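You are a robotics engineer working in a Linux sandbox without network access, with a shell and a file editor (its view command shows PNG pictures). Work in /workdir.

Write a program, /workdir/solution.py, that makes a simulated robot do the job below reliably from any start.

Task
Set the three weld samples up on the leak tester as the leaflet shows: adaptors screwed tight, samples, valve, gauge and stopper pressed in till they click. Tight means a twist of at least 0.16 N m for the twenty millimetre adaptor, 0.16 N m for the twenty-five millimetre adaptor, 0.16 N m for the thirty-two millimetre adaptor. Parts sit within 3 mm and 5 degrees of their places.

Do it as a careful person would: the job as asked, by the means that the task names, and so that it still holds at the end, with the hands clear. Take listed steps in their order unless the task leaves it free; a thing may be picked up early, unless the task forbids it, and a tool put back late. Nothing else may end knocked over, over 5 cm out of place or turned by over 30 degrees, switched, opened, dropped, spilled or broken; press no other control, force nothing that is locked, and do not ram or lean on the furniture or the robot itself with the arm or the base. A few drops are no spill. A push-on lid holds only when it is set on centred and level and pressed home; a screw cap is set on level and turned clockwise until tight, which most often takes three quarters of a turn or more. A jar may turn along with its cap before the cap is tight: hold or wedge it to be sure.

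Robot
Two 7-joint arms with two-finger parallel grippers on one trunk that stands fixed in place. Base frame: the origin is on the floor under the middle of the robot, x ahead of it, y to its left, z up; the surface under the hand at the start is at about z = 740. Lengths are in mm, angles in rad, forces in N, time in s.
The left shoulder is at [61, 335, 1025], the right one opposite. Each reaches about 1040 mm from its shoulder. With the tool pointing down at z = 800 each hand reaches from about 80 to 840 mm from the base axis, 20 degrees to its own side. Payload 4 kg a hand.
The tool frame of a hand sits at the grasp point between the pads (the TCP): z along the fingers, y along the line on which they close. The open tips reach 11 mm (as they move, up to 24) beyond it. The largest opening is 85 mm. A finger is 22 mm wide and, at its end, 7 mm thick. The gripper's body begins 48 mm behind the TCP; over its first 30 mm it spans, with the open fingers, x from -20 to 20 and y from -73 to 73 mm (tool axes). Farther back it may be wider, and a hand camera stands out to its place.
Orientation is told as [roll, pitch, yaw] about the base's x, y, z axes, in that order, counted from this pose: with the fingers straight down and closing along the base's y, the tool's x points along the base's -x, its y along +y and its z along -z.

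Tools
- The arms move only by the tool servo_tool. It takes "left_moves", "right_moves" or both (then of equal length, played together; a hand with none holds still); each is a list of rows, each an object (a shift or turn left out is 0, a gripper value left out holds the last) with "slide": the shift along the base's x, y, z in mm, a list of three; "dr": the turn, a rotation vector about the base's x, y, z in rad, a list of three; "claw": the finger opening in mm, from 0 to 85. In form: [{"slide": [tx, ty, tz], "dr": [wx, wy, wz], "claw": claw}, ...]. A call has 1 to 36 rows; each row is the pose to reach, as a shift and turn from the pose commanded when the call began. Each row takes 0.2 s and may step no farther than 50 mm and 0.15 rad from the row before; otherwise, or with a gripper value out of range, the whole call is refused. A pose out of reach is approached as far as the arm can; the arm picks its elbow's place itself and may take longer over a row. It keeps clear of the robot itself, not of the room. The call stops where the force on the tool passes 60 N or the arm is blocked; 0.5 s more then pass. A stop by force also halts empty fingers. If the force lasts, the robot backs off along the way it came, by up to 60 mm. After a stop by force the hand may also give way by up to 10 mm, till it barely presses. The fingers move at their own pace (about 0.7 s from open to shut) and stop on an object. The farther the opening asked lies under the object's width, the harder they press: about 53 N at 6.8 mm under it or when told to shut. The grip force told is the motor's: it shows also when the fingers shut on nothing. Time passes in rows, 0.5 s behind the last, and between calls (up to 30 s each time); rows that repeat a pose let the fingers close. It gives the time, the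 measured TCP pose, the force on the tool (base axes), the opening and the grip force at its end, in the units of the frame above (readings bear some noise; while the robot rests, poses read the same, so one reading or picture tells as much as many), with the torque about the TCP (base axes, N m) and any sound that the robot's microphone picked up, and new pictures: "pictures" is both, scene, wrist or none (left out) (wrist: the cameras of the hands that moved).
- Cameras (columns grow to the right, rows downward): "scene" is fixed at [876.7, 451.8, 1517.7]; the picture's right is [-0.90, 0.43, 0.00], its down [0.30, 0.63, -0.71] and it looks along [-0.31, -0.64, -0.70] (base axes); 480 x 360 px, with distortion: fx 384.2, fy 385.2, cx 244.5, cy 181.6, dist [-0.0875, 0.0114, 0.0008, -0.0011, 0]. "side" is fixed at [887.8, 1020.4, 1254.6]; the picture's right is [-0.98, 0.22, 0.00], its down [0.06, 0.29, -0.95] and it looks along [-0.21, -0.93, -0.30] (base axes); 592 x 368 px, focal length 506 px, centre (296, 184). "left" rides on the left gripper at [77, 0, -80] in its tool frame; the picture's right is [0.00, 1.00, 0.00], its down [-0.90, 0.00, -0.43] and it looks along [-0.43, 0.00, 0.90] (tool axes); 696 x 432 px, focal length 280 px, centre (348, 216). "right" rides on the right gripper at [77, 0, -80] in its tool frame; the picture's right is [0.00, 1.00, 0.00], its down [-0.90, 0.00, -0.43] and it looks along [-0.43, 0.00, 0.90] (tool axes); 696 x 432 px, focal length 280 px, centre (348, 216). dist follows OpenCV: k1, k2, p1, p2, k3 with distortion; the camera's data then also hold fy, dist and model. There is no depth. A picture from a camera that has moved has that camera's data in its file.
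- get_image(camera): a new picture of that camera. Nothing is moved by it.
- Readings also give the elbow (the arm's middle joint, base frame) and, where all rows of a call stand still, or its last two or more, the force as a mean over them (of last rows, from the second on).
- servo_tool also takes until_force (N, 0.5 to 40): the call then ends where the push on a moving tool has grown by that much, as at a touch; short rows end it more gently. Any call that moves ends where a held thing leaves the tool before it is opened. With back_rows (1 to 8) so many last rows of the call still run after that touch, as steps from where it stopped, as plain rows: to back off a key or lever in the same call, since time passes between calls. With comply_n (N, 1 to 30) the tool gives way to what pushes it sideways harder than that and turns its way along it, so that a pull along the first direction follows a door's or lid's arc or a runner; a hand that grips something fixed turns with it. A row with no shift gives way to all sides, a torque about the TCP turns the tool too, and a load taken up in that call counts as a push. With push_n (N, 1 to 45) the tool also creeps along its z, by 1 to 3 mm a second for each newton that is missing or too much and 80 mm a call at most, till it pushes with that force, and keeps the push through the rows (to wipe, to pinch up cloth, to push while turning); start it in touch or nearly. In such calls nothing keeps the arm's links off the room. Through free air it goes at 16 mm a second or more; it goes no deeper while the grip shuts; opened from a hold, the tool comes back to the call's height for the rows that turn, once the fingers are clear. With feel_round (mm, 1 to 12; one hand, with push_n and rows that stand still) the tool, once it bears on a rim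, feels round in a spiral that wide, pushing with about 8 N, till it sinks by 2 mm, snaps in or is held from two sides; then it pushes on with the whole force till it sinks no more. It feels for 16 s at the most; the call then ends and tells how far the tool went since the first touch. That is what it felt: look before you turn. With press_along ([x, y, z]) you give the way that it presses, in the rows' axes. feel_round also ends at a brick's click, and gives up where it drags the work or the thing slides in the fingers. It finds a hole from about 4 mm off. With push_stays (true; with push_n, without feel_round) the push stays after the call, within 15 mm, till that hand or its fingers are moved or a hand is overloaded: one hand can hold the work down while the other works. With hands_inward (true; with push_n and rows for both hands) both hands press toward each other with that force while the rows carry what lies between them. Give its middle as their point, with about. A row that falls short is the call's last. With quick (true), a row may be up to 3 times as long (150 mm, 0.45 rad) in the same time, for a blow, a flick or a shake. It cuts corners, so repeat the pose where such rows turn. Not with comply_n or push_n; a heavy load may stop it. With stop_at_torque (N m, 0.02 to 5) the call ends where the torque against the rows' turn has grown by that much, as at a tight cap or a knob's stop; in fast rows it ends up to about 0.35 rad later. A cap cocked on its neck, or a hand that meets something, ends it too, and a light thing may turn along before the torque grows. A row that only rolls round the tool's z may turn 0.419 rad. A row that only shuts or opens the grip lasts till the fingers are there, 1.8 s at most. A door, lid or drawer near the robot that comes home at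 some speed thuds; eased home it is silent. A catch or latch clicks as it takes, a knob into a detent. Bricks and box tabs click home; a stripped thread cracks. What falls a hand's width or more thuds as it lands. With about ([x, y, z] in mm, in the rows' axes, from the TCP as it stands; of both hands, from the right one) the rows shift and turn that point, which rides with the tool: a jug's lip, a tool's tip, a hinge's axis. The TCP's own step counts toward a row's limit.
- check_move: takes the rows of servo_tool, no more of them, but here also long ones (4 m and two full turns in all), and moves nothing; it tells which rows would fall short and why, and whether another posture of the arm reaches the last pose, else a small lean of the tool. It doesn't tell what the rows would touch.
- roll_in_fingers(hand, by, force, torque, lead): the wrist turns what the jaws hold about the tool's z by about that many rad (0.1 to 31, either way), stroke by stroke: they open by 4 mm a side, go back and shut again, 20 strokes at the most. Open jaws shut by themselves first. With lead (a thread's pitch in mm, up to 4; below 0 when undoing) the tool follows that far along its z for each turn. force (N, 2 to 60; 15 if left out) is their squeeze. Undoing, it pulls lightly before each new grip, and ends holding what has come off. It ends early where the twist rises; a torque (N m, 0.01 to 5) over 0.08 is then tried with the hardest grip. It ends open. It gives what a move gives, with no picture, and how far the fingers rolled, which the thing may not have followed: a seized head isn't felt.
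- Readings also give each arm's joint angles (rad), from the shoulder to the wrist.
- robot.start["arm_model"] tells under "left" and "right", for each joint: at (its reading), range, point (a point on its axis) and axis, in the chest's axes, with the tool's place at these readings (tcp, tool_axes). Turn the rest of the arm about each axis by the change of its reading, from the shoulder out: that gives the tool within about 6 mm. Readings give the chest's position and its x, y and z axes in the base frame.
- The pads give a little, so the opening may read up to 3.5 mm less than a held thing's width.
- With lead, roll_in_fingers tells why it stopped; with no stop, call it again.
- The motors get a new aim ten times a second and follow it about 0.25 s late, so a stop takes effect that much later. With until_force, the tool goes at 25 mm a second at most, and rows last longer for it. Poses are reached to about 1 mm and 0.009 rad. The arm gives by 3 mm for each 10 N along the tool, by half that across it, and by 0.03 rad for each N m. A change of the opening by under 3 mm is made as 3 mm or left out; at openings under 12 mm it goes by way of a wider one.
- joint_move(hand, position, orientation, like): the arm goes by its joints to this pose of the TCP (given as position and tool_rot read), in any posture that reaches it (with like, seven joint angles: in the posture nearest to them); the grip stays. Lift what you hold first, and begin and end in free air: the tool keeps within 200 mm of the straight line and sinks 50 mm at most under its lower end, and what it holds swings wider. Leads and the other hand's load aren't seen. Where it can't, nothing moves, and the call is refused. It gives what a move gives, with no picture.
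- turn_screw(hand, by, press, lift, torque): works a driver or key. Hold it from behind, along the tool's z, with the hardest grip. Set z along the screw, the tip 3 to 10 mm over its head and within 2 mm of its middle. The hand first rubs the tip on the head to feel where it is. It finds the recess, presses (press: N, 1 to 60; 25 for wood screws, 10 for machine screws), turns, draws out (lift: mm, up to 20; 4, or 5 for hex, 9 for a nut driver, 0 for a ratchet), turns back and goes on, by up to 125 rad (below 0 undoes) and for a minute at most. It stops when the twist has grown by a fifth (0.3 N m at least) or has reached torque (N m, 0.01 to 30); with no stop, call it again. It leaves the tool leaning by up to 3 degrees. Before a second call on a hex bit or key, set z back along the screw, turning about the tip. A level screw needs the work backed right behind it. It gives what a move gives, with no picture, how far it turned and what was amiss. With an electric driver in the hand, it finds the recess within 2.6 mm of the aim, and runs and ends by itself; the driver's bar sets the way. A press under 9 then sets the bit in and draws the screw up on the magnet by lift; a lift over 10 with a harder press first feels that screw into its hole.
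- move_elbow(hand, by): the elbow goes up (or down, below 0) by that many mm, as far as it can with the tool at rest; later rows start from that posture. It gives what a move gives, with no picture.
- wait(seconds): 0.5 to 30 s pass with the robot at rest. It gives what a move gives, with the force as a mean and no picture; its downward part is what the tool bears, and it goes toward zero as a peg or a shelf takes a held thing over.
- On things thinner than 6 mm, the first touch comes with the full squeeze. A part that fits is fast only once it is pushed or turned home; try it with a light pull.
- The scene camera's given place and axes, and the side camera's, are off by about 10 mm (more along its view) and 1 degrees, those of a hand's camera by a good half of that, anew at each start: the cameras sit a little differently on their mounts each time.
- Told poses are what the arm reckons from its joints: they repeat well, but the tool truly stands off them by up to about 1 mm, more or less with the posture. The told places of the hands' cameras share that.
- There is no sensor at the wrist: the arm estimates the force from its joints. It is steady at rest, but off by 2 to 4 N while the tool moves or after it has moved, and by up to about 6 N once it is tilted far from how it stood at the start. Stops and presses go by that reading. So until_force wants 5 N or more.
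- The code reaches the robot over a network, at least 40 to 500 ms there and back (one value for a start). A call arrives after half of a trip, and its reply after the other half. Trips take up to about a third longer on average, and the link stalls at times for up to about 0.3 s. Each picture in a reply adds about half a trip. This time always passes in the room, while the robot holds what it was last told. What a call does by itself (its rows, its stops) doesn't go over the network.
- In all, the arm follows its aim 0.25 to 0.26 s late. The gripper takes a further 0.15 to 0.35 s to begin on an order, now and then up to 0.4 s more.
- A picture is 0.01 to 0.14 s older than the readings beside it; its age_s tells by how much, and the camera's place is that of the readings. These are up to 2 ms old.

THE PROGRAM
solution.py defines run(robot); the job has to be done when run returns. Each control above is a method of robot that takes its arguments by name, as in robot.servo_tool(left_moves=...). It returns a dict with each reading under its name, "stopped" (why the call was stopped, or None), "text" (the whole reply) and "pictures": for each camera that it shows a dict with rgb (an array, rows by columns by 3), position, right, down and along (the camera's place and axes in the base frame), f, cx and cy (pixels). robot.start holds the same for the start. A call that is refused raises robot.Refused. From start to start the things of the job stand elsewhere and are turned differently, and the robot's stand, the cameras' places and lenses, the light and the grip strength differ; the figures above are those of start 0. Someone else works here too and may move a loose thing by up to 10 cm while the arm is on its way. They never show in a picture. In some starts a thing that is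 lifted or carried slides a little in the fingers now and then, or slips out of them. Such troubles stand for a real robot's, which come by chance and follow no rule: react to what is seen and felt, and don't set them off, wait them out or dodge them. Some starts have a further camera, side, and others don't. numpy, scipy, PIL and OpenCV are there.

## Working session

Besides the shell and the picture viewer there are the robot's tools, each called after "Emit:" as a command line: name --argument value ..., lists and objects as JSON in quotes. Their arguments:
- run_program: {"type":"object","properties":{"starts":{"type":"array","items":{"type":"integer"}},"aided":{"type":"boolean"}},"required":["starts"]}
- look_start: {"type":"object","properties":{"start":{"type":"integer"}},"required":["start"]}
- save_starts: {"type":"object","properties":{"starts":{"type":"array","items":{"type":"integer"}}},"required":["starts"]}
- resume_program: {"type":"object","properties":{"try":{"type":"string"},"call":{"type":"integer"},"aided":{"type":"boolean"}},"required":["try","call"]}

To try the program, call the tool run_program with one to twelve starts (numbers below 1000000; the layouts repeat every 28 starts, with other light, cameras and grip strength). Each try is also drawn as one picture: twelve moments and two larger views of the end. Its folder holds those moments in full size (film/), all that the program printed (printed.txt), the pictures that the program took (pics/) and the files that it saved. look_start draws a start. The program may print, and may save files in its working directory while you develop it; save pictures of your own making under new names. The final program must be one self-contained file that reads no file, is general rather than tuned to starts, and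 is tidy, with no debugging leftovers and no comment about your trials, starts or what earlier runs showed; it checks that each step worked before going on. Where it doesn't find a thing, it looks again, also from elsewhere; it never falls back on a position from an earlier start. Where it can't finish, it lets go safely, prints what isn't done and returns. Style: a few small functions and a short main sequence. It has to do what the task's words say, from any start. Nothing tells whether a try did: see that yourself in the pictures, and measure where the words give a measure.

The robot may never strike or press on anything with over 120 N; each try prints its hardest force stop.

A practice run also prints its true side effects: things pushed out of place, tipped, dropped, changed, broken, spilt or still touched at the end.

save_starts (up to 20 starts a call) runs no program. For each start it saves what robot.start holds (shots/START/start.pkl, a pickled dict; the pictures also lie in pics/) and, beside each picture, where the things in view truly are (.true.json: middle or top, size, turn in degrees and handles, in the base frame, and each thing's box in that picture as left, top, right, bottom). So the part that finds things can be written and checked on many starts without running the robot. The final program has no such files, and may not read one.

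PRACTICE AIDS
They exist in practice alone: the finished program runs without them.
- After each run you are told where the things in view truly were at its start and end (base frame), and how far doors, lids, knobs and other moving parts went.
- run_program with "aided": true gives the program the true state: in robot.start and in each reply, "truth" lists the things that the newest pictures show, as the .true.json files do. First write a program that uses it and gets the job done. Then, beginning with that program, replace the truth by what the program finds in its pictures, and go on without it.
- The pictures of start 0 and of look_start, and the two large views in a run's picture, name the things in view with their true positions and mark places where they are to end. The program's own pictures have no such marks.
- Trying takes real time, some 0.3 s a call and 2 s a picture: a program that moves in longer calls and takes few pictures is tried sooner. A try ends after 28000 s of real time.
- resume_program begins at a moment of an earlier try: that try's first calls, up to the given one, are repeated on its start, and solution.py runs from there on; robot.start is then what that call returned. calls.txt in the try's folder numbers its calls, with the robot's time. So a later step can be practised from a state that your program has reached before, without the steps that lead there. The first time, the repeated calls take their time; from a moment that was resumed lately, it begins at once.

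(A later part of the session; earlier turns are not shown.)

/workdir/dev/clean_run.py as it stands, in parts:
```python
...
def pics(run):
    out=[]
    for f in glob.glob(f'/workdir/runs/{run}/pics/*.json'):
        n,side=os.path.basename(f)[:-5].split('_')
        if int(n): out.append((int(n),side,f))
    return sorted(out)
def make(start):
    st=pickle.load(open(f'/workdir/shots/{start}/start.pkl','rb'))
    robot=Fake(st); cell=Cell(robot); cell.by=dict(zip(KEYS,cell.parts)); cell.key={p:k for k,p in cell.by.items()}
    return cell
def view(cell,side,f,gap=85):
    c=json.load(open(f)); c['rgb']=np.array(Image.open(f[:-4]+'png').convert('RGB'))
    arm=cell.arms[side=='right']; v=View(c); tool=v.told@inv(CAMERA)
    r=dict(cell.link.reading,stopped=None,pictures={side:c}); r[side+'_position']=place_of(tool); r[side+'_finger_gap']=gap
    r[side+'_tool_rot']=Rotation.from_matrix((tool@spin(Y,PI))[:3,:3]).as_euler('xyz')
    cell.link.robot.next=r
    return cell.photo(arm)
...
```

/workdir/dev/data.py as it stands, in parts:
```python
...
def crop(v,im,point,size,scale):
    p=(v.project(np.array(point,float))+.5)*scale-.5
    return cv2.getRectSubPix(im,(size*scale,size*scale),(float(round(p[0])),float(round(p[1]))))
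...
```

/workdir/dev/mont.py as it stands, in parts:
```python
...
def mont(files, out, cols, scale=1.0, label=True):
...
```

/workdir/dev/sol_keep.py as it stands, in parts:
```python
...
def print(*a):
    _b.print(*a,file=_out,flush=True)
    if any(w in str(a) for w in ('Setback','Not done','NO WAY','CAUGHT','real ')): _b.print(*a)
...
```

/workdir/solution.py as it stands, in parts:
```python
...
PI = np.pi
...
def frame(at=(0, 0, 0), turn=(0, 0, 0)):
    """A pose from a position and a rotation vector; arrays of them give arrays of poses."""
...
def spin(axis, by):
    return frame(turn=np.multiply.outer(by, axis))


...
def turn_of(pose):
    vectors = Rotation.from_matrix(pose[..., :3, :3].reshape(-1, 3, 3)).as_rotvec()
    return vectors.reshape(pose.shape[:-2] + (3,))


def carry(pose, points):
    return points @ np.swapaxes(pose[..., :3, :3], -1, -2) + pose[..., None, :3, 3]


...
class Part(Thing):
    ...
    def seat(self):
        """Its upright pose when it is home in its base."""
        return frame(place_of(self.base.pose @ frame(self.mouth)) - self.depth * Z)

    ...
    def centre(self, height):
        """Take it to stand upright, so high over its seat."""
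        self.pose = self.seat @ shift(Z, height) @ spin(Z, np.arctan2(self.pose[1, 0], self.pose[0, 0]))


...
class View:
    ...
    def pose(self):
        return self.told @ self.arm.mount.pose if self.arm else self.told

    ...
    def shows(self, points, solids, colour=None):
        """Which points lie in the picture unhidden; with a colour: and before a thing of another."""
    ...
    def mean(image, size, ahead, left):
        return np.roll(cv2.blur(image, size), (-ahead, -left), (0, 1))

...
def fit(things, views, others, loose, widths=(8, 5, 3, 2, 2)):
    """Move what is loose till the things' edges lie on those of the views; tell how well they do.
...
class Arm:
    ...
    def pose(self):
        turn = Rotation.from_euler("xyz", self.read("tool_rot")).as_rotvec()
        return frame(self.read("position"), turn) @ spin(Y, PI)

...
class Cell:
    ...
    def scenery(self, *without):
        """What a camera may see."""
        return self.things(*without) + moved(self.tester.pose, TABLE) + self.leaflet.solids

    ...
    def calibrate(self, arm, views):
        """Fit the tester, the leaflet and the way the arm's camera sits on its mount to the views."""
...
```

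Emit:
run_program --starts '[4024,4025,4026,4027,4028,4029,4030,4031,4032,4033,4034,4035]'

```text
start 4024: the program ran to its end; ended at 1236 s after 379 calls; force stops 0; side effects: none; picture: runs/047_start4024/film.png
truly, at the start (base frame, mm): twenty millimetre adaptor middle [348.0, -297.0, 756.0], turned -54.0 degrees; twenty millimetre weld sample middle [422.0, 136.0, 754.0], turned -3.0 degrees; bleed valve middle [482.0, -331.0, 755.0], turned 104.0 degrees; twenty-five millimetre adaptor middle [457.0, -148.0, 756.0], turned 177.0 degrees; twenty-five millimetre weld sample middle [436.0, 318.0, 756.0], turned 76.0 degrees; pressure gauge middle [580.0, 38.0, 755.0], turned -18.0 degrees; thirty-two millimetre adaptor middle [598.0, -146.0, 756.0], turned 150.0 degrees; thirty-two millimetre weld sample middle [407.0, -67.0, 760.0], turned -74.0 degrees; blanking stopper middle [347.0, -222.0, 760.0], turned -4.0 degrees; leaflet middle [742.0, -25.0, 873.0], turned -90.0 degrees
truly, at the end (base frame, mm): twenty millimetre adaptor middle [520.0, 65.0, 790.0], turned 93.0 degrees; twenty millimetre weld sample middle [520.0, 65.0, 830.0], turned -14.0 degrees; bleed valve middle [520.0, 65.0, 889.0], turned 133.0 degrees; twenty-five millimetre adaptor middle [520.0, -25.0, 790.0], turned -60.0 degrees; twenty-five millimetre weld sample middle [520.0, -25.0, 836.0], turned -48.0 degrees; pressure gauge middle [520.0, -25.0, 913.0], turned -89.0 degrees; thirty-two millimetre adaptor middle [520.0, -115.0, 790.0], turned 9.0 degrees; thirty-two millimetre weld sample middle [520.0, -115.0, 833.0], turned -111.0 degrees; blanking stopper middle [520.0, -115.0, 887.0], turned -88.0 degrees; leaflet middle [742.0, -25.0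, 873.0], turned -90.0 degrees
Setback at 106 s: the right hand fell short: stopped in row 7 (right hand): the held thing left the tool; the commanded pose is now the measured one

start 4025: the program ran to its end; ended at 1199 s after 416 calls; force stops 0; side effects: none; picture: runs/047_start4025/film.png
truly, at the start (base frame, mm): twenty millimetre adaptor middle [277.0, 574.0, 756.0], turned -87.0 degrees; twenty millimetre weld sample middle [253.0, 381.0, 754.0], turned 110.0 degrees; bleed valve middle [508.0, 228.0, 755.0], turned -10.0 degrees; twenty-five millimetre adaptor middle [345.0, 419.0, 756.0], turned -44.0 degrees; twenty-five millimetre weld sample middle [415.0, 614.0, 756.0], turned 111.0 degrees; pressure gauge middle [369.0, 254.0, 756.0], turned -18.0 degrees; thirty-two millimetre adaptor middle [551.0, 752.0, 756.0], turned -83.0 degrees; thirty-two millimetre weld sample middle [347.0, 546.0, 760.0], turned 161.0 degrees; blanking stopper middle [277.0, 274.0, 760.0], turned 168.0 degrees; leaflet middle [626.0, 397.0, 873.0], turned -87.0 degrees
truly, at the end (base frame, mm): twenty millimetre adaptor middle [420.0, 515.0, 790.0], turned -179.0 degrees; twenty millimetre weld sample middle [420.0, 515.0, 830.0], turned 151.0 degrees; bleed valve middle [420.0, 515.0, 889.0], turned 129.0 degrees; twenty-five millimetre adaptor middle [420.0, 425.0, 790.0], turned -1.0 degrees; twenty-five millimetre weld sample middle [420.0, 425.0, 836.0], turned 94.0 degrees; pressure gauge middle [420.0, 425.0, 913.0], turned -90.0 degrees; thirty-two millimetre adaptor middle [420.0, 335.0, 790.0], turned -35.0 degrees; thirty-two millimetre weld sample middle [420.0, 335.0, 833.0], turned -90.0 degrees; blanking stopper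 middle [420.0, 335.0, 887.0], turned -48.0 degrees; leaflet middle [626.0, 397.0, 873.0], turned -87.0 degrees
Setback at 946 s: the left hand fell short: stopped in row 7 (left hand): the held thing left the tool; the commanded pose is now the measured one
Setback at 1020 s: the left hand fell short: stopped in row 4 (left hand): the held thing left the tool; the commanded pose is now the measured one

start 4026: the program ran to its end; ended at 1266 s after 429 calls; force stops 0; side effects: none; picture: runs/047_start4026/film.png
truly, at the start (base frame, mm): twenty millimetre adaptor middle [431.0, -157.0, 756.0], turned 47.0 degrees; twenty millimetre weld sample middle [772.0, -37.0, 754.0], turned 67.0 degrees; bleed valve middle [331.0, -253.0, 755.0], turned 174.0 degrees; twenty-five millimetre adaptor middle [530.0, -151.0, 756.0], turned 100.0 degrees; twenty-five millimetre weld sample middle [652.0, 41.0, 756.0], turned 118.0 degrees; pressure gauge middle [498.0, -265.0, 755.0], turned -161.0 degrees; thirty-two millimetre adaptor middle [544.0, -28.0, 756.0], turned -119.0 degrees; thirty-two millimetre weld sample middle [770.0, 147.0, 759.0], turned 154.0 degrees; blanking stopper middle [598.0, -449.0, 760.0], turned -128.0 degrees
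truly, at the end (base frame, mm): twenty millimetre adaptor middle [696.0, -110.0, 790.0], turned -87.0 degrees; twenty millimetre weld sample middle [696.0, -110.0, 830.0], turned -110.0 degrees; bleed valve middle [697.0, -110.0, 889.0], turned 13.0 degrees; twenty-five millimetre adaptor middle [633.0, -173.0, 790.0], turned 167.0 degrees; twenty-five millimetre weld sample middle [633.0, -173.0, 836.0], turned 91.0 degrees; pressure gauge middle [633.0, -173.0, 913.0], turned -135.0 degrees; thirty-two millimetre adaptor middle [569.0, -237.0, 790.0], turned 76.0 degrees; thirty-two millimetre weld sample middle [569.0, -237.0, 833.0], turned -93.0 degrees; blanking stopper middle [569.0, -237.0, 887.0], turned -151.0 degrees; leaflet middle [819.0, -285.0, 873.0], turned -139.0 degrees
Setback at 550 s: the left hand fell short: stopped in row 11 (left hand): the held thing left the tool; the commanded pose is now the measured one
Setback at 1064 s: the valve isn't where it was

start 4027: the program ran to its end; ended at 1047 s after 370 calls; force stops 0; side effects: none; picture: runs/047_start4027/film.png
truly, at the start (base frame, mm): twenty millimetre adaptor middle [409.0, 84.0, 756.0], turned 177.0 degrees; twenty millimetre weld sample middle [572.0, 139.0, 754.0], turned 105.0 degrees; bleed valve middle [428.0, -170.0, 755.0], turned -39.0 degrees; twenty-five millimetre adaptor middle [792.0, 337.0, 756.0], turned -166.0 degrees; twenty-five millimetre weld sample middle [701.0, 172.0, 756.0], turned 121.0 degrees; pressure gauge middle [526.0, -263.0, 755.0], turned -60.0 degrees; thirty-two millimetre adaptor middle [646.0, -69.0, 756.0], turned -149.0 degrees; thirty-two millimetre weld sample middle [813.0, 136.0, 759.0], turned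 49.0 degrees; blanking stopper middle [467.0, -11.0, 760.0], turned 90.0 degrees; leaflet middle [790.0, -118.0, 873.0], turned -135.0 degrees
truly, at the end (base frame, mm): twenty millimetre adaptor middle [697.0, 102.0, 790.0], turned -45.0 degrees; twenty millimetre weld sample middle [697.0, 102.0, 830.0], turned 135.0 degrees; bleed valve middle [696.0, 102.0, 890.0], turned -14.0 degrees; twenty-five millimetre adaptor middle [633.0, 39.0, 790.0], turned -169.0 degrees; twenty-five millimetre weld sample middle [633.0, 39.0, 836.0], turned 72.0 degrees; pressure gauge middle [633.0, 39.0, 913.0], turned -135.0 degrees; thirty-two millimetre adaptor middle [569.0, -25.0, 790.0], turned -12.0 degrees; thirty-two millimetre weld sample middle [569.0, -25.0, 833.0], turned -39.0 degrees; blanking stopper middle [569.0, -25.0, 887.0], turned -144.0 degrees; leaflet middle [790.0, -118.0, 873.0], turned -135.0 degrees

start 4028: the program ran to its end; ended at 1122 s after 387 calls; force stops 0; side effects: none; picture: runs/047_start4028/film.png
truly, at the start (base frame, mm): twenty millimetre adaptor middle [315.0, 328.0, 756.0], turned -60.0 degrees; twenty millimetre weld sample middle [411.0, 274.0, 754.0], turned -174.0 degrees; bleed valve middle [518.0, 442.0, 755.0], turned -99.0 degrees; twenty-five millimetre adaptor middle [620.0, 706.0, 756.0], turned 73.0 degrees; twenty-five millimetre weld sample middle [477.0, 708.0, 756.0], turned 103.0 degrees; pressure gauge middle [578.0, 97.0, 755.0], turned -147.0 degrees; thirty-two millimetre adaptor middle [359.0, 413.0, 756.0], turned -7.0 degrees; thirty-two millimetre weld sample middle [440.0, 567.0, 759.0], turned 99.0 degrees; blanking stopper middle [409.0, 58.0, 760.0], turned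 172.0 degrees; leaflet middle [700.0, 401.0, 873.0], turned -90.0 degrees
truly, at the end (base frame, mm): twenty millimetre adaptor middle [470.0, 465.0, 790.0], turned 34.0 degrees; twenty millimetre weld sample middle [470.0, 465.0, 830.0], turned 133.0 degrees; bleed valve middle [470.0, 465.0, 889.0], turned -161.0 degrees; twenty-five millimetre adaptor middle [470.0, 375.0, 790.0], turned -111.0 degrees; twenty-five millimetre weld sample middle [470.0, 375.0, 836.0], turned -75.0 degrees; pressure gauge middle [470.0, 375.0, 913.0], turned -90.0 degrees; thirty-two millimetre adaptor middle [470.0, 285.0, 790.0], turned 100.0 degrees; thirty-two millimetre weld sample middle [470.0, 285.0, 833.0], turned -115.0 degrees; blanking stopper middle [470.0, 285.0, 887.0], turned -134.0 degrees; leaflet middle [700.0, 401.0, 873.0], turned -90.0 degrees

start 4029: the program ran to its end; ended at 1094 s after 383 calls; force stops 0; side effects: none; picture: runs/047_start4029/film.png
truly, at the start (base frame, mm): twenty millimetre adaptor middle [537.0, -215.0, 756.0], turned 86.0 degrees; twenty millimetre weld sample middle [622.0, 245.0, 753.0], turned 135.0 degrees; bleed valve middle [398.0, -123.0, 755.0], turned 58.0 degrees; twenty-five millimetre adaptor middle [536.0, 158.0, 756.0], turned 123.0 degrees; twenty-five millimetre weld sample middle [712.0, 330.0, 756.0], turned 101.0 degrees; pressure gauge middle [486.0, 100.0, 755.0], turned -130.0 degrees; thirty-two millimetre adaptor middle [795.0, 100.0, 756.0], turned -167.0 degrees; thirty-two millimetre weld sample middle [784.0, 215.0, 759.0], turned 22.0 degrees; blanking stopper middle [677.0, -17.0, 760.0], turned 156.0 degrees; leaflet middle [852.0, -59.0, 873.0], turned -133.0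 degrees
truly, at the end (base frame, mm): twenty millimetre adaptor middle [732.0, 138.0, 790.0], turned 149.0 degrees; twenty millimetre weld sample middle [732.0, 138.0, 830.0], turned 93.0 degrees; bleed valve middle [732.0, 137.0, 890.0], turned 105.0 degrees; twenty-five millimetre adaptor middle [668.0, 74.0, 790.0], turned -19.0 degrees; twenty-five millimetre weld sample middle [668.0, 74.0, 836.0], turned 92.0 degrees; pressure gauge middle [668.0, 74.0, 913.0], turned -135.0 degrees; thirty-two millimetre adaptor middle [605.0, 10.0, 790.0], turned 94.0 degrees; thirty-two millimetre weld sample middle [605.0, 10.0, 833.0], turned 176.0 degrees; blanking stopper middle [605.0, 10.0, 887.0], turned 74.0 degrees; leaflet middle [852.0, -59.0, 873.0], turned -133.0 degrees

start 4030: the program ran to its end; ended at 1541 s after 527 calls; force stops 0; side effects: none; picture: runs/047_start4030/film.png
truly, at the start (base frame, mm): twenty millimetre adaptor middle [558.0, 66.0, 756.0], turned -49.0 degrees; twenty millimetre weld sample middle [671.0, 221.0, 754.0], turned 170.0 degrees; bleed valve middle [468.0, -58.0, 755.0], turned 57.0 degrees; twenty-five millimetre adaptor middle [410.0, 12.0, 756.0], turned 173.0 degrees; twenty-five millimetre weld sample middle [557.0, 162.0, 756.0], turned 97.0 degrees; pressure gauge middle [461.0, -235.0, 755.0], turned 21.0 degrees; thirty-two millimetre adaptor middle [461.0, 72.0, 756.0], turned -144.0 degrees; thirty-two millimetre weld sample middle [894.0, 227.0, 759.0], turned -12.0 degrees; blanking stopper middle [337.0, -118.0, 760.0], turned 145.0 degrees
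truly, at the end (base frame, mm): twenty millimetre adaptor middle [697.0, 102.0, 790.0], turned -134.0 degrees; twenty millimetre weld sample middle [697.0, 102.0, 830.0], turned 114.0 degrees; bleed valve middle [696.0, 102.0, 890.0], turned 94.0 degrees; twenty-five millimetre adaptor middle [633.0, 39.0, 790.0], turned -61.0 degrees; twenty-five millimetre weld sample middle [633.0, 39.0, 836.0], turned 93.0 degrees; pressure gauge middle [633.0, 39.0, 913.0], turned -135.0 degrees; thirty-two millimetre adaptor middle [569.0, -25.0, 790.0], turned 14.0 degrees; thirty-two millimetre weld sample middle [569.0, -25.0, 833.0], turned -27.0 degrees; blanking stopper middle [569.0, -25.0, 887.0], turned 172.0 degrees; leaflet middle [782.0, -83.0, 873.0], turned -137.0 degrees
Setback at 65 s: the 25 mm adaptor isn't where it was
Setback at 815 s: the 32 mm sample doesn't click
Setback at 1249 s: the left hand fell short: stopped in row 9 (left hand): the held thing left the tool; the commanded pose is now the measured one

start 4031: the program ran to its end; ended at 1607 s after 516 calls; force stops 0; side effects: none; picture: runs/047_start4031/film.png
truly, at the start (base frame, mm): twenty millimetre adaptor middle [332.0, 260.0, 756.0], turned 78.0 degrees; twenty millimetre weld sample middle [637.0, 666.0, 754.0], turned 9.0 degrees; bleed valve middle [321.0, 427.0, 755.0], turned 69.0 degrees; twenty-five millimetre adaptor middle [520.0, 410.0, 756.0], turned -43.0 degrees; twenty-five millimetre weld sample middle [330.0, 743.0, 755.0], turned 161.0 degrees; pressure gauge middle [634.0, 98.0, 755.0], turned -146.0 degrees; thirty-two millimetre adaptor middle [545.0, 498.0, 756.0], turned -6.0 degrees; thirty-two millimetre weld sample middle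 [361.0, 526.0, 760.0], turned 44.0 degrees; blanking stopper middle [542.0, 305.0, 760.0], turned -11.0 degrees; leaflet middle [692.0, 375.0, 873.0], turned -90.0 degrees
truly, at the end (base frame, mm): twenty millimetre adaptor middle [470.0, 465.0, 790.0], turned -130.0 degrees; twenty millimetre weld sample middle [470.0, 465.0, 830.0], turned 80.0 degrees; bleed valve middle [470.0, 465.0, 889.0], turned -121.0 degrees; twenty-five millimetre adaptor middle [470.0, 375.0, 790.0], turned 42.0 degrees; twenty-five millimetre weld sample middle [470.0, 375.0, 836.0], turned 116.0 degrees; pressure gauge middle [470.0, 375.0, 913.0], turned -90.0 degrees; thirty-two millimetre adaptor middle [470.0, 285.0, 790.0], turned -123.0 degrees; thirty-two millimetre weld sample middle [470.0, 285.0, 833.0], turned -108.0 degrees; blanking stopper middle [470.0, 285.0, 887.0], turned 85.0 degrees; leaflet middle [692.0, 375.0, 873.0], turned -90.0 degrees
Setback at 697 s: the left hand fell short: stopped in row 7 (left hand): the held thing left the tool; the commanded pose is now the measured one
Setback at 838 s: the left hand fell short: stopped in row 5 (left hand): the held thing left the tool; the commanded pose is now the measured one
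Setback at 1088 s: the left hand fell short: stopped in row 5 (left hand): the held thing left the tool; the commanded pose is now the measured one

start 4032: the program ran to its end; ended at 1227 s after 429 calls; force stops 0; side effects: none; picture: runs/047_start4032/film.png
truly, at the start (base frame, mm): twenty millimetre adaptor middle [499.0, -189.0, 756.0], turned 4.0 degrees; twenty millimetre weld sample middle [825.0, -77.0, 753.0], turned 29.0 degrees; bleed valve middle [578.0, -139.0, 755.0], turned 14.0 degrees; twenty-five millimetre adaptor middle [419.0, -172.0, 756.0], turned -26.0 degrees; twenty-five millimetre weld sample middle [644.0, 93.0, 756.0], turned 147.0 degrees; pressure gauge middle [632.0, -293.0, 755.0], turned -4.0 degrees; thirty-two millimetre adaptor middle [958.0, -117.0, 756.0], turned 11.0 degrees; thirty-two millimetre weld sample middle [582.0, -9.0, 760.0], turned 63.0 degrees; blanking stopper middle [359.0, -357.0, 760.0], turned -55.0 degrees; leaflet middle [784.0, -343.0, 873.0], turned -135.0 degrees
truly, at the end (base frame, mm): twenty millimetre adaptor middle [696.0, -110.0, 790.0], turned 150.0 degrees; twenty millimetre weld sample middle [696.0, -110.0, 830.0], turned 160.0 degrees; bleed valve middle [696.0, -110.0, 889.0], turned 89.0 degrees; twenty-five millimetre adaptor middle [633.0, -173.0, 790.0], turned 146.0 degrees; twenty-five millimetre weld sample middle [633.0, -173.0, 836.0], turned 79.0 degrees; pressure gauge middle [633.0, -173.0, 913.0], turned -135.0 degrees; thirty-two millimetre adaptor middle [569.0, -237.0, 790.0], turned -106.0 degrees; thirty-two millimetre weld sample middle [569.0, -237.0, 833.0], turned -92.0 degrees; blanking stopper middle [569.0, -237.0,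 887.0], turned 149.0 degrees; leaflet middle [784.0, -343.0, 873.0], turned -135.0 degrees
Setback at 87 s: the 25 mm adaptor isn't where it was

start 4033: the program ran to its end; ended at 1434 s after 474 calls; force stops 0; side effects: none; picture: runs/047_start4033/film.png
truly, at the start (base frame, mm): twenty millimetre adaptor middle [313.0, -239.0, 756.0], turned -178.0 degrees; twenty millimetre weld sample middle [656.0, 114.0, 754.0], turned 1.0 degrees; bleed valve middle [756.0, -115.0, 755.0], turned -162.0 degrees; twenty-five millimetre adaptor middle [492.0, 6.0, 756.0], turned -47.0 degrees; twenty-five millimetre weld sample middle [781.0, 235.0, 756.0], turned 35.0 degrees; pressure gauge middle [523.0, -252.0, 755.0], turned -162.0 degrees; thirty-two millimetre adaptor middle [452.0, -121.0, 756.0], turned -35.0 degrees; thirty-two millimetre weld sample middle [604.0, 11.0, 759.0], turned 68.0 degrees; blanking stopper middle [422.0, -55.0, 760.0], turned -49.0 degrees; leaflet middle [776.0, -270.0, 873.0], turned -136.0 degrees
truly, at the end (base frame, mm): twenty millimetre adaptor middle [696.0, -39.0, 790.0], turned 5.0 degrees; twenty millimetre weld sample middle [696.0, -39.0, 830.0], turned 106.0 degrees; bleed valve middle [696.0, -39.0, 889.0], turned 52.0 degrees; twenty-five millimetre adaptor middle [633.0, -103.0, 790.0], turned -52.0 degrees; twenty-five millimetre weld sample middle [633.0, -103.0, 836.0], turned 117.0 degrees; pressure gauge middle [633.0, -103.0, 913.0], turned -135.0 degrees; thirty-two millimetre adaptor middle [569.0, -166.0, 790.0], turned -137.0 degrees; thirty-two millimetre weld sample middle [569.0, -166.0, 833.0], turned 135.0 degrees; blanking stopper middle [569.0, -166.0, 887.0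], turned -167.0 degrees; leaflet middle [776.0, -270.0, 873.0], turned -136.0 degrees
Setback at 334 s: the right hand fell short: stopped in row 5 (right hand): the held thing left the tool; the commanded pose is now the measured one
Setback at 966 s: the right hand fell short: stopped in row 6 (right hand): the held thing left the tool; the commanded pose is now the measured one

start 4034: the program ran to its end; ended at 1142 s after 415 calls; force stops 0; side effects: none; picture: runs/047_start4034/film.png
truly, at the start (base frame, mm): twenty millimetre adaptor middle [433.0, -136.0, 756.0], turned 112.0 degrees; twenty millimetre weld sample middle [554.0, 297.0, 754.0], turned 53.0 degrees; bleed valve middle [684.0, 3.0, 755.0], turned 167.0 degrees; twenty-five millimetre adaptor middle [456.0, 264.0, 756.0], turned -46.0 degrees; twenty-five millimetre weld sample middle [733.0, 270.0, 756.0], turned 47.0 degrees; pressure gauge middle [554.0, -108.0, 755.0], turned -30.0 degrees; thirty-two millimetre adaptor middle [685.0, 138.0, 756.0], turned -143.0 degrees; thirty-two millimetre weld sample middle [427.0, -32.0, 760.0], turned -74.0 degrees; blanking stopper middle [633.0, -171.0, 765.0], turned 64.0 degrees; leaflet middle [845.0, -24.0, 873.0], turned -89.0 degrees
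truly, at the end (base frame, mm): twenty millimetre adaptor middle [620.0, 65.0, 790.0], turned -77.0 degrees; twenty millimetre weld sample middle [620.0, 65.0, 830.0], turned 102.0 degrees; bleed valve middle [620.0, 65.0, 889.0], turned 27.0 degrees; twenty-five millimetre adaptor middle [620.0, -25.0, 790.0], turned -106.0 degrees; twenty-five millimetre weld sample middle [620.0, -25.0, 836.0], turned -138.0 degrees; pressure gauge middle [620.0, -25.0, 913.0], turned -90.0 degrees; thirty-two millimetre adaptor middle [620.0, -115.0, 790.0], turned 85.0 degrees; thirty-two millimetre weld sample middle [620.0, -115.0, 833.0], turned -169.0 degrees; blanking stopper middle [620.0, -115.0, 887.0], turned 100.0 degrees; leaflet middle [845.0, -24.0, 873.0], turned -89.0 degrees
Setback at 290 s: the 20 mm adaptor isn't where it was

start 4035: the program ran to its end; ended at 1328 s after 439 calls; force stops 0; side effects: none; picture: runs/047_start4035/film.png
truly, at the start (base frame, mm): twenty millimetre adaptor middle [668.0, 173.0, 756.0], turned 55.0 degrees; twenty millimetre weld sample middle [826.0, 73.0, 753.0], turned 121.0 degrees; bleed valve middle [477.0, -249.0, 755.0], turned -175.0 degrees; twenty-five millimetre adaptor middle [804.0, 104.0, 756.0], turned 153.0 degrees; twenty-five millimetre weld sample middle [533.0, 158.0, 756.0], turned 165.0 degrees; pressure gauge middle [744.0, 28.0, 755.0], turned -55.0 degrees; thirty-two millimetre adaptor middle [627.0, 222.0, 756.0], turned -51.0 degrees; thirty-two millimetre weld sample middle [575.0, 58.0, 760.0], turned 172.0 degrees; blanking stopper middle [472.0, 74.0, 760.0], turned -2.0 degrees; leaflet middle [811.0, -101.0, 873.0], turned -134.0 degrees
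truly, at the end (base frame, mm): twenty millimetre adaptor middle [697.0, 102.0, 790.0], turned -7.0 degrees; twenty millimetre weld sample middle [697.0, 102.0, 830.0], turned 137.0 degrees; bleed valve middle [697.0, 102.0, 890.0], turned 149.0 degrees; twenty-five millimetre adaptor middle [633.0, 39.0, 790.0], turned 120.0 degrees; twenty-five millimetre weld sample middle [633.0, 39.0, 836.0], turned 119.0 degrees; pressure gauge middle [633.0, 39.0, 913.0], turned -136.0 degrees; thirty-two millimetre adaptor middle [569.0, -25.0, 790.0], turned -123.0 degrees; thirty-two millimetre weld sample middle [569.0, -25.0, 833.0], turned -146.0 degrees; blanking stopper middle [569.0, -25.0, 887.0], turned -176.0 degrees; leaflet middle [811.0, -101.0, 873.0], turned -134.0 degrees
Setback at 210 s: the 32 mm adaptor isn't where it was
```

Emit:
run_program --starts '[4036,4037,4038,4039]'

```text
start 4036: the program ran to its end; ended at 1283 s after 436 calls; force stops 0; side effects: none; picture: runs/048_start4036/film.png
truly, at the start (base frame, mm): twenty millimetre adaptor middle [515.0, -76.0, 756.0], turned 105.0 degrees; twenty millimetre weld sample middle [580.0, 279.0, 753.0], turned 97.0 degrees; bleed valve middle [542.0, -221.0, 755.0], turned 95.0 degrees; twenty-five millimetre adaptor middle [696.0, -70.0, 756.0], turned 19.0 degrees; twenty-five millimetre weld sample middle [671.0, 59.0, 756.0], turned -97.0 degrees; pressure gauge middle [611.0, -207.0, 755.0], turned -122.0 degrees; thirty-two millimetre adaptor middle [476.0, 282.0, 756.0], turned 157.0 degrees; thirty-two millimetre weld sample middle [547.0, 47.0, 760.0], turned 56.0 degrees; blanking stopper middle [451.0, -244.0, 760.0], turned -158.0 degrees; leaflet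 middle [837.0, -12.0, 873.0], turned -89.0 degrees
truly, at the end (base frame, mm): twenty millimetre adaptor middle [620.0, 65.0, 790.0], turned -39.0 degrees; twenty millimetre weld sample middle [620.0, 65.0, 830.0], turned 95.0 degrees; bleed valve middle [620.0, 65.0, 889.0], turned -131.0 degrees; twenty-five millimetre adaptor middle [620.0, -25.0, 790.0], turned -3.0 degrees; twenty-five millimetre weld sample middle [620.0, -25.0, 836.0], turned 86.0 degrees; pressure gauge middle [620.0, -25.0, 913.0], turned -90.0 degrees; thirty-two millimetre adaptor middle [620.0, -115.0, 790.0], turned -130.0 degrees; thirty-two millimetre weld sample middle [620.0, -115.0, 833.0], turned -151.0 degrees; blanking stopper middle [620.0, -115.0, 887.0], turned 150.0 degrees; leaflet middle [837.0, -12.0, 873.0], turned -89.0 degrees

start 4037: the program ran to its end; ended at 1336 s after 449 calls; force stops 0; side effects: none; picture: runs/048_start4037/film.png
truly, at the start (base frame, mm): twenty millimetre adaptor middle [603.0, 233.0, 756.0], turned -75.0 degrees; twenty millimetre weld sample middle [535.0, 152.0, 754.0], turned -17.0 degrees; bleed valve middle [344.0, -100.0, 755.0], turned 150.0 degrees; twenty-five millimetre adaptor middle [411.0, 27.0, 756.0], turned -109.0 degrees; twenty-five millimetre weld sample middle [477.0, 86.0, 756.0], turned -12.0 degrees; pressure gauge middle [551.0, 39.0, 755.0], turned 144.0 degrees; thirty-two millimetre adaptor middle [493.0, -70.0, 756.0], turned -139.0 degrees; thirty-two millimetre weld sample middle [948.0, 120.0, 759.0], turned 24.0 degrees; blanking stopper middle [510.0, -246.0, 760.0], turned 56.0 degrees; leaflet middle [752.0, -111.0, 873.0], turned -129.0 degrees
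truly, at the end (base frame, mm): twenty millimetre adaptor middle [697.0, 102.0, 790.0], turned 120.0 degrees; twenty millimetre weld sample middle [697.0, 102.0, 830.0], turned 91.0 degrees; bleed valve middle [697.0, 102.0, 889.0], turned 99.0 degrees; twenty-five millimetre adaptor middle [633.0, 39.0, 790.0], turned 23.0 degrees; twenty-five millimetre weld sample middle [633.0, 39.0, 836.0], turned 79.0 degrees; pressure gauge middle [633.0, 39.0, 913.0], turned -135.0 degrees; thirty-two millimetre adaptor middle [569.0, -25.0, 790.0], turned -154.0 degrees; thirty-two millimetre weld sample middle [569.0, -25.0, 833.0], turned -78.0 degrees; blanking stopper middle [569.0, -25.0, 887.0], turned 93.0 degrees; leaflet middle [752.0, -111.0, 873.0], turned -129.0 degrees

start 4038: the program ran to its end; ended at 1001 s after 357 calls; force stops 0; side effects: none; picture: runs/048_start4038/film.png
truly, at the start (base frame, mm): twenty millimetre adaptor middle [386.0, 94.0, 756.0], turned -20.0 degrees; twenty millimetre weld sample middle [585.0, 43.0, 754.0], turned 82.0 degrees; bleed valve middle [343.0, -45.0, 755.0], turned 41.0 degrees; twenty-five millimetre adaptor middle [471.0, 26.0, 756.0], turned 96.0 degrees; twenty-five millimetre weld sample middle [576.0, 176.0, 756.0], turned 74.0 degrees; pressure gauge middle [429.0, -94.0, 755.0], turned -25.0 degrees; thirty-two millimetre adaptor middle [368.0, -181.0, 756.0], turned -94.0 degrees; thirty-two millimetre weld sample middle [611.0, 290.0, 760.0], turned -4.0 degrees; blanking stopper middle [597.0, -65.0, 760.0], turned 154.0 degrees; leaflet middle [740.0, -7.0, 873.0], turned -89.0 degrees
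truly, at the end (base frame, mm): twenty millimetre adaptor middle [520.0, 65.0, 790.0], turned -102.0 degrees; twenty millimetre weld sample middle [520.0, 65.0, 830.0], turned 107.0 degrees; bleed valve middle [520.0, 65.0, 889.0], turned 105.0 degrees; twenty-five millimetre adaptor middle [520.0, -25.0, 790.0], turned -8.0 degrees; twenty-five millimetre weld sample middle [520.0, -25.0, 836.0], turned -49.0 degrees; pressure gauge middle [520.0, -25.0, 913.0], turned -90.0 degrees; thirty-two millimetre adaptor middle [520.0, -115.0, 790.0], turned -152.0 degrees; thirty-two millimetre weld sample middle [520.0, -115.0, 833.0], turned -43.0 degrees; blanking stopper middle [520.0, -115.0, 887.0], turned 1.0 degrees; leaflet middle [740.0, -7.0, 873.0], turned -89.0 degrees

start 4039: the program ran to its end; ended at 1076 s after 400 calls; force stops 0; side effects: none; picture: runs/048_start4039/film.png
truly, at the start (base frame, mm): twenty millimetre adaptor middle [425.0, -231.0, 756.0], turned 73.0 degrees; twenty millimetre weld sample middle [970.0, 79.0, 754.0], turned 52.0 degrees; bleed valve middle [575.0, -167.0, 755.0], turned 174.0 degrees; twenty-five millimetre adaptor middle [637.0, 152.0, 756.0], turned -156.0 degrees; twenty-five millimetre weld sample middle [569.0, 22.0, 756.0], turned -149.0 degrees; pressure gauge middle [539.0, 115.0, 755.0], turned 12.0 degrees; thirty-two millimetre adaptor middle [507.0, -5.0, 756.0], turned -4.0 degrees; thirty-two millimetre weld sample middle [691.0, 263.0, 759.0], turned 102.0 degrees; blanking stopper middle [417.0, -17.0, 760.0], turned -140.0 degrees; leaflet middle [795.0, -169.0, 873.0], turned -132.0 degrees
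truly, at the end (base frame, mm): twenty millimetre adaptor middle [732.0, 67.0, 790.0], turned -171.0 degrees; twenty millimetre weld sample middle [732.0, 67.0, 830.0], turned 103.0 degrees; bleed valve middle [732.0, 67.0, 889.0], turned 150.0 degrees; twenty-five millimetre adaptor middle [668.0, 3.0, 790.0], turned 23.0 degrees; twenty-five millimetre weld sample middle [668.0, 3.0, 836.0], turned 123.0 degrees; pressure gauge middle [668.0, 3.0, 913.0], turned -137.0 degrees; thirty-two millimetre adaptor middle [605.0, -60.0, 790.0], turned 52.0 degrees; thirty-two millimetre weld sample middle [605.0, -60.0, 833.0], turned -169.0 degrees; blanking stopper middle [605.0, -60.0, 887.0], turned -104.0 degrees; leaflet middle [795.0, -169.0, 873.0], turned -132.0 degrees
Setback at 284 s: the 20 mm adaptor isn't where it was
```

```bash
cd /workdir/dev; cat t69.py | head -50; echo ------; cat clean_run.py | head -60; ls ../runs/047_start4030/pics | tail -12; ls ../runs/047_start4030/film
```

```text
from clean_run import *
P.print=lambda *a:None
run='041_start4001'; cell=make(25); arm=cell.arms[1]; cell.arm=arm; cell.parked=cell.arms[0]
cell.tester.pose=frame([668,74,740],-PI/4*Z)
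for st in cell.steps:
    for p in st: p.pose=p.seat@spin(Z,turn_of(cell.tester.pose)[2]+PI); p.done=True
ims=[]
for lo,hi in ((430,450),(395,418)):
    cell.views=views(cell,run,lo,hi); cell.calibrate(arm,cell.views); cell.calibrate(arm,cell.views)
    for st in cell.steps:
        for p in st: p.centre(0)
    v=cell.by['val']; home=v.pose
    q=fit([v],cell.views,cell.scenery(v),[(v,home,[2,2,2,.15,.15,0])],(6,4,3,2,2))
    print(len(cell.views),q,place_of(v.pose)-place_of(home),v.middle,np.degrees(np.arccos(v.pose[2,2])),v.pose[:3,2])
    for w in cell.views: ims.append(crop(w,cv2.resize(w.rgb[...,::-1].copy(),None,fx=3,fy=3,interpolation=cv2.INTER_CUBIC),v.middle-[0,0,20],90,3))
mont(ims[:8],'m.png',4)
------
"""rebuild cell + views from the pictures of a clean run"""
from data import *
import json
from PIL import Image
def pics(run):
    out=[]
    for f in glob.glob(f'/workdir/runs/{run}/pics/*.json'):
        n,side=os.path.basename(f)[:-5].split('_')
        if int(n): out.append((int(n),side,f))
    return sorted(out)
def make(start):
    st=pickle.load(open(f'/workdir/shots/{start}/start.pkl','rb'))
    robot=Fake(st); cell=Cell(robot); cell.by=dict(zip(KEYS,cell.parts)); cell.key={p:k for k,p in cell.by.items()}
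    return cell
def view(cell,side,f,gap=85):
    c=json.load(open(f)); c['rgb']=np.array(Image.open(f[:-4]+'png').convert('RGB'))
    arm=cell.arms[side=='right']; v=View(c); tool=v.told@inv(CAMERA)
    r=dict(cell.link.reading,stopped=None,pictures={side:c}); r[side+'_position']=place_of(tool); r[side+'_finger_gap']=gap
    r[side+'_tool_rot']=Rotation.from_matrix((tool@spin(Y,PI))[:3,:3]).as_euler('xyz')
    cell.link.robot.next=r
    return cell.photo(arm)
def views(cell,run,lo,hi): return [view(cell,s,f) for n,s,f in pics(run) if lo<=n<=hi]
571_left.json
571_left.png
574_left.json
574_left.png
576_left.json
576_left.png
579_left.json
579_left.png
581_left.json
581_left.png
583_left.json
583_left.png
00_0s.png
01_42s.png
02_98s.png
03_175s.png
04_246s.png
05_353s.png
06_510s.png
07_716s.png
08_987s.png
09_1156s.png
10_1354s.png
11_1541s.png
```

```bash
cd /workdir/dev; cmp ../solution.py clean_4.py && echo "solution = clean_4"; ls ../shots | tr '\n' ' '; echo
cat > t70.py <<'EOF'
from clean_run import *
P.print=lambda *a:None
ims=[]
for run,start,xy,yaw in (('047_start4027',4027,(633,39),-PI/4),('047_start4029',4029,(668,74),-PI/4),('047_start4030',4030,(633,39),-PI/4),('047_start4035',4035,(633,39),-PI/4),('048_start4039',4039,(668,3),-PI/4)):
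    cell=make(start%28); ps=pics(run); side=ps[-1][1]
    arm=cell.arms[side=='right']; cell.arm=arm; cell.parked=cell.arms[side!='right']
    cell.tester.pose=frame([*xy,740],yaw*Z)
    for st in cell.steps:
        for p in st: p.pose=p.seat@spin(Z,turn_of(cell.tester.pose)[2]+PI); p.done=True
    last=[ps[-1]]
    for q in ps[-2::-1]:
        if last[-1][0]-q[0]>5 or q[1]!=side or len(last)>=7: break
        last.append(q)
    cell.views=[view(cell,s,f) for n,s,f in last[::-1]]
    cell.calibrate(arm,cell.views); cell.calibrate(arm,cell.views)
    for st in cell.steps:
        for p in st: p.centre(0)
    v=cell.by['val']; home=v.pose
    q=fit([v],cell.views,cell.scenery(v),[(v,home,[2,2,2,.15,.15,0])],(6,4,3,2,2))
    print(run,[n for n,_,_ in last],'q %.2f'%q,'middle',np.round(v.middle,1),'lean %.1f deg'%np.degrees(np.arccos(v.pose[2,2])))
    best=sorted(cell.views,key=lambda w:-w.shows(carry(v.pose,v.skin),cell.scenery(v)).mean())[:2]
    for w in best: ims.append(crop(w,cv2.resize(w.rgb[...,::-1].copy(),None,fx=3,fy=3,interpolation=cv2.INTER_CUBIC),v.middle-[0,0,20],70,3))
mont(ims,'m.png',4)
EOF
PYTHONPATH=. timeout 500 python3 t70.py 2>&1 | tail -20
cd ..; echo; cat runs/04[678]_*/printed.txt | sed -E 's/Setback at [0-9]+ s: //; s/the (left|right) hand fell short.*held thing left the tool.*/SLIP/; s/the .* (isn.t where it was|doesn.t go in|doesn.t click)/\1/' | sort | uniq -c; echo "tries with slips: $(grep -l 'left the tool' runs/04[678]_*/printed.txt | wc -l)"; ls -d runs/04[678]_* | wc -l
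```

```text
solution = clean_4
0 1 10 1007 1015 11 12 13 14 15 16 17 18 19 2 20 21 22 23 24 25 26 27 3 3019 4 5 6 7 8 9 
Traceback (most recent call last):
  File "/workdir/dev/t70.py", line 1, in <module>
    from clean_run import *
  File "/workdir/dev/clean_run.py", line 2, in <module>
    from data import *
  File "/workdir/dev/data.py", line 2, in <module>
    import numpy as np, cv2
ModuleNotFoundError: No module named 'cv2'

     18 SLIP
      1 doesn't click
      2 doesn't go in
      8 isn't where it was
tries with slips: 10
28
```

```bash
cd /workdir/dev; echo "PYTHONPATH=$PYTHONPATH"; timeout 500 python3 t70.py 2>&1 | tail -20
```

```text
047_start4027 [418, 416, 414, 410, 406, 404, 401] q 0.61 middle [695.7 104.6 888.2] lean 0.8 deg
047_start4029 [433, 431, 429, 427, 423, 421, 419] q 0.60 middle [732.9 136.4 888.3] lean 2.0 deg
047_start4030 [583, 581, 579, 576, 574, 571, 569] q 0.59 middle [696.8 101.4 887.4] lean 0.6 deg
047_start4035 [493, 491, 488, 484, 481, 478, 476] q 0.55 middle [697.3 101.3 888.6] lean 0.4 deg
048_start4039 [452, 450, 448, 443, 440, 438, 434] q 0.51 middle [731.8  68.9 888. ] lean 0.7 deg
```

View /workdir/dev/m.png

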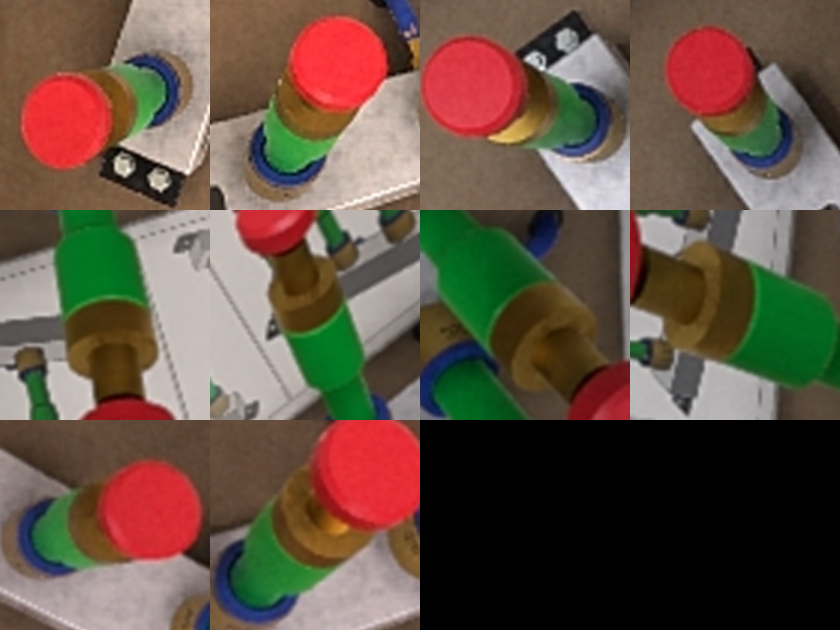

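View /workdir/runs/047_start4030/film.png

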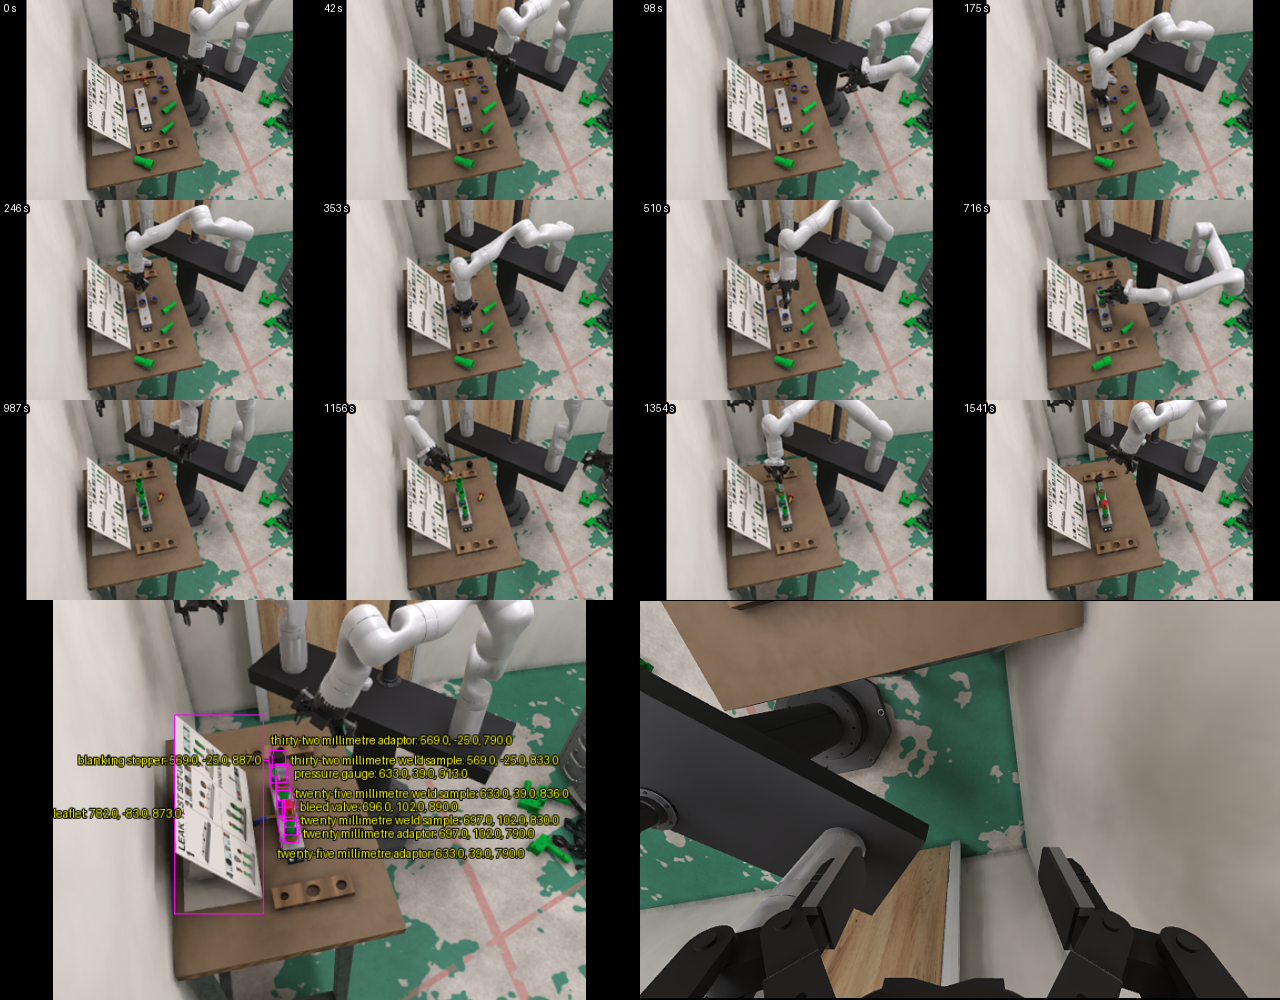

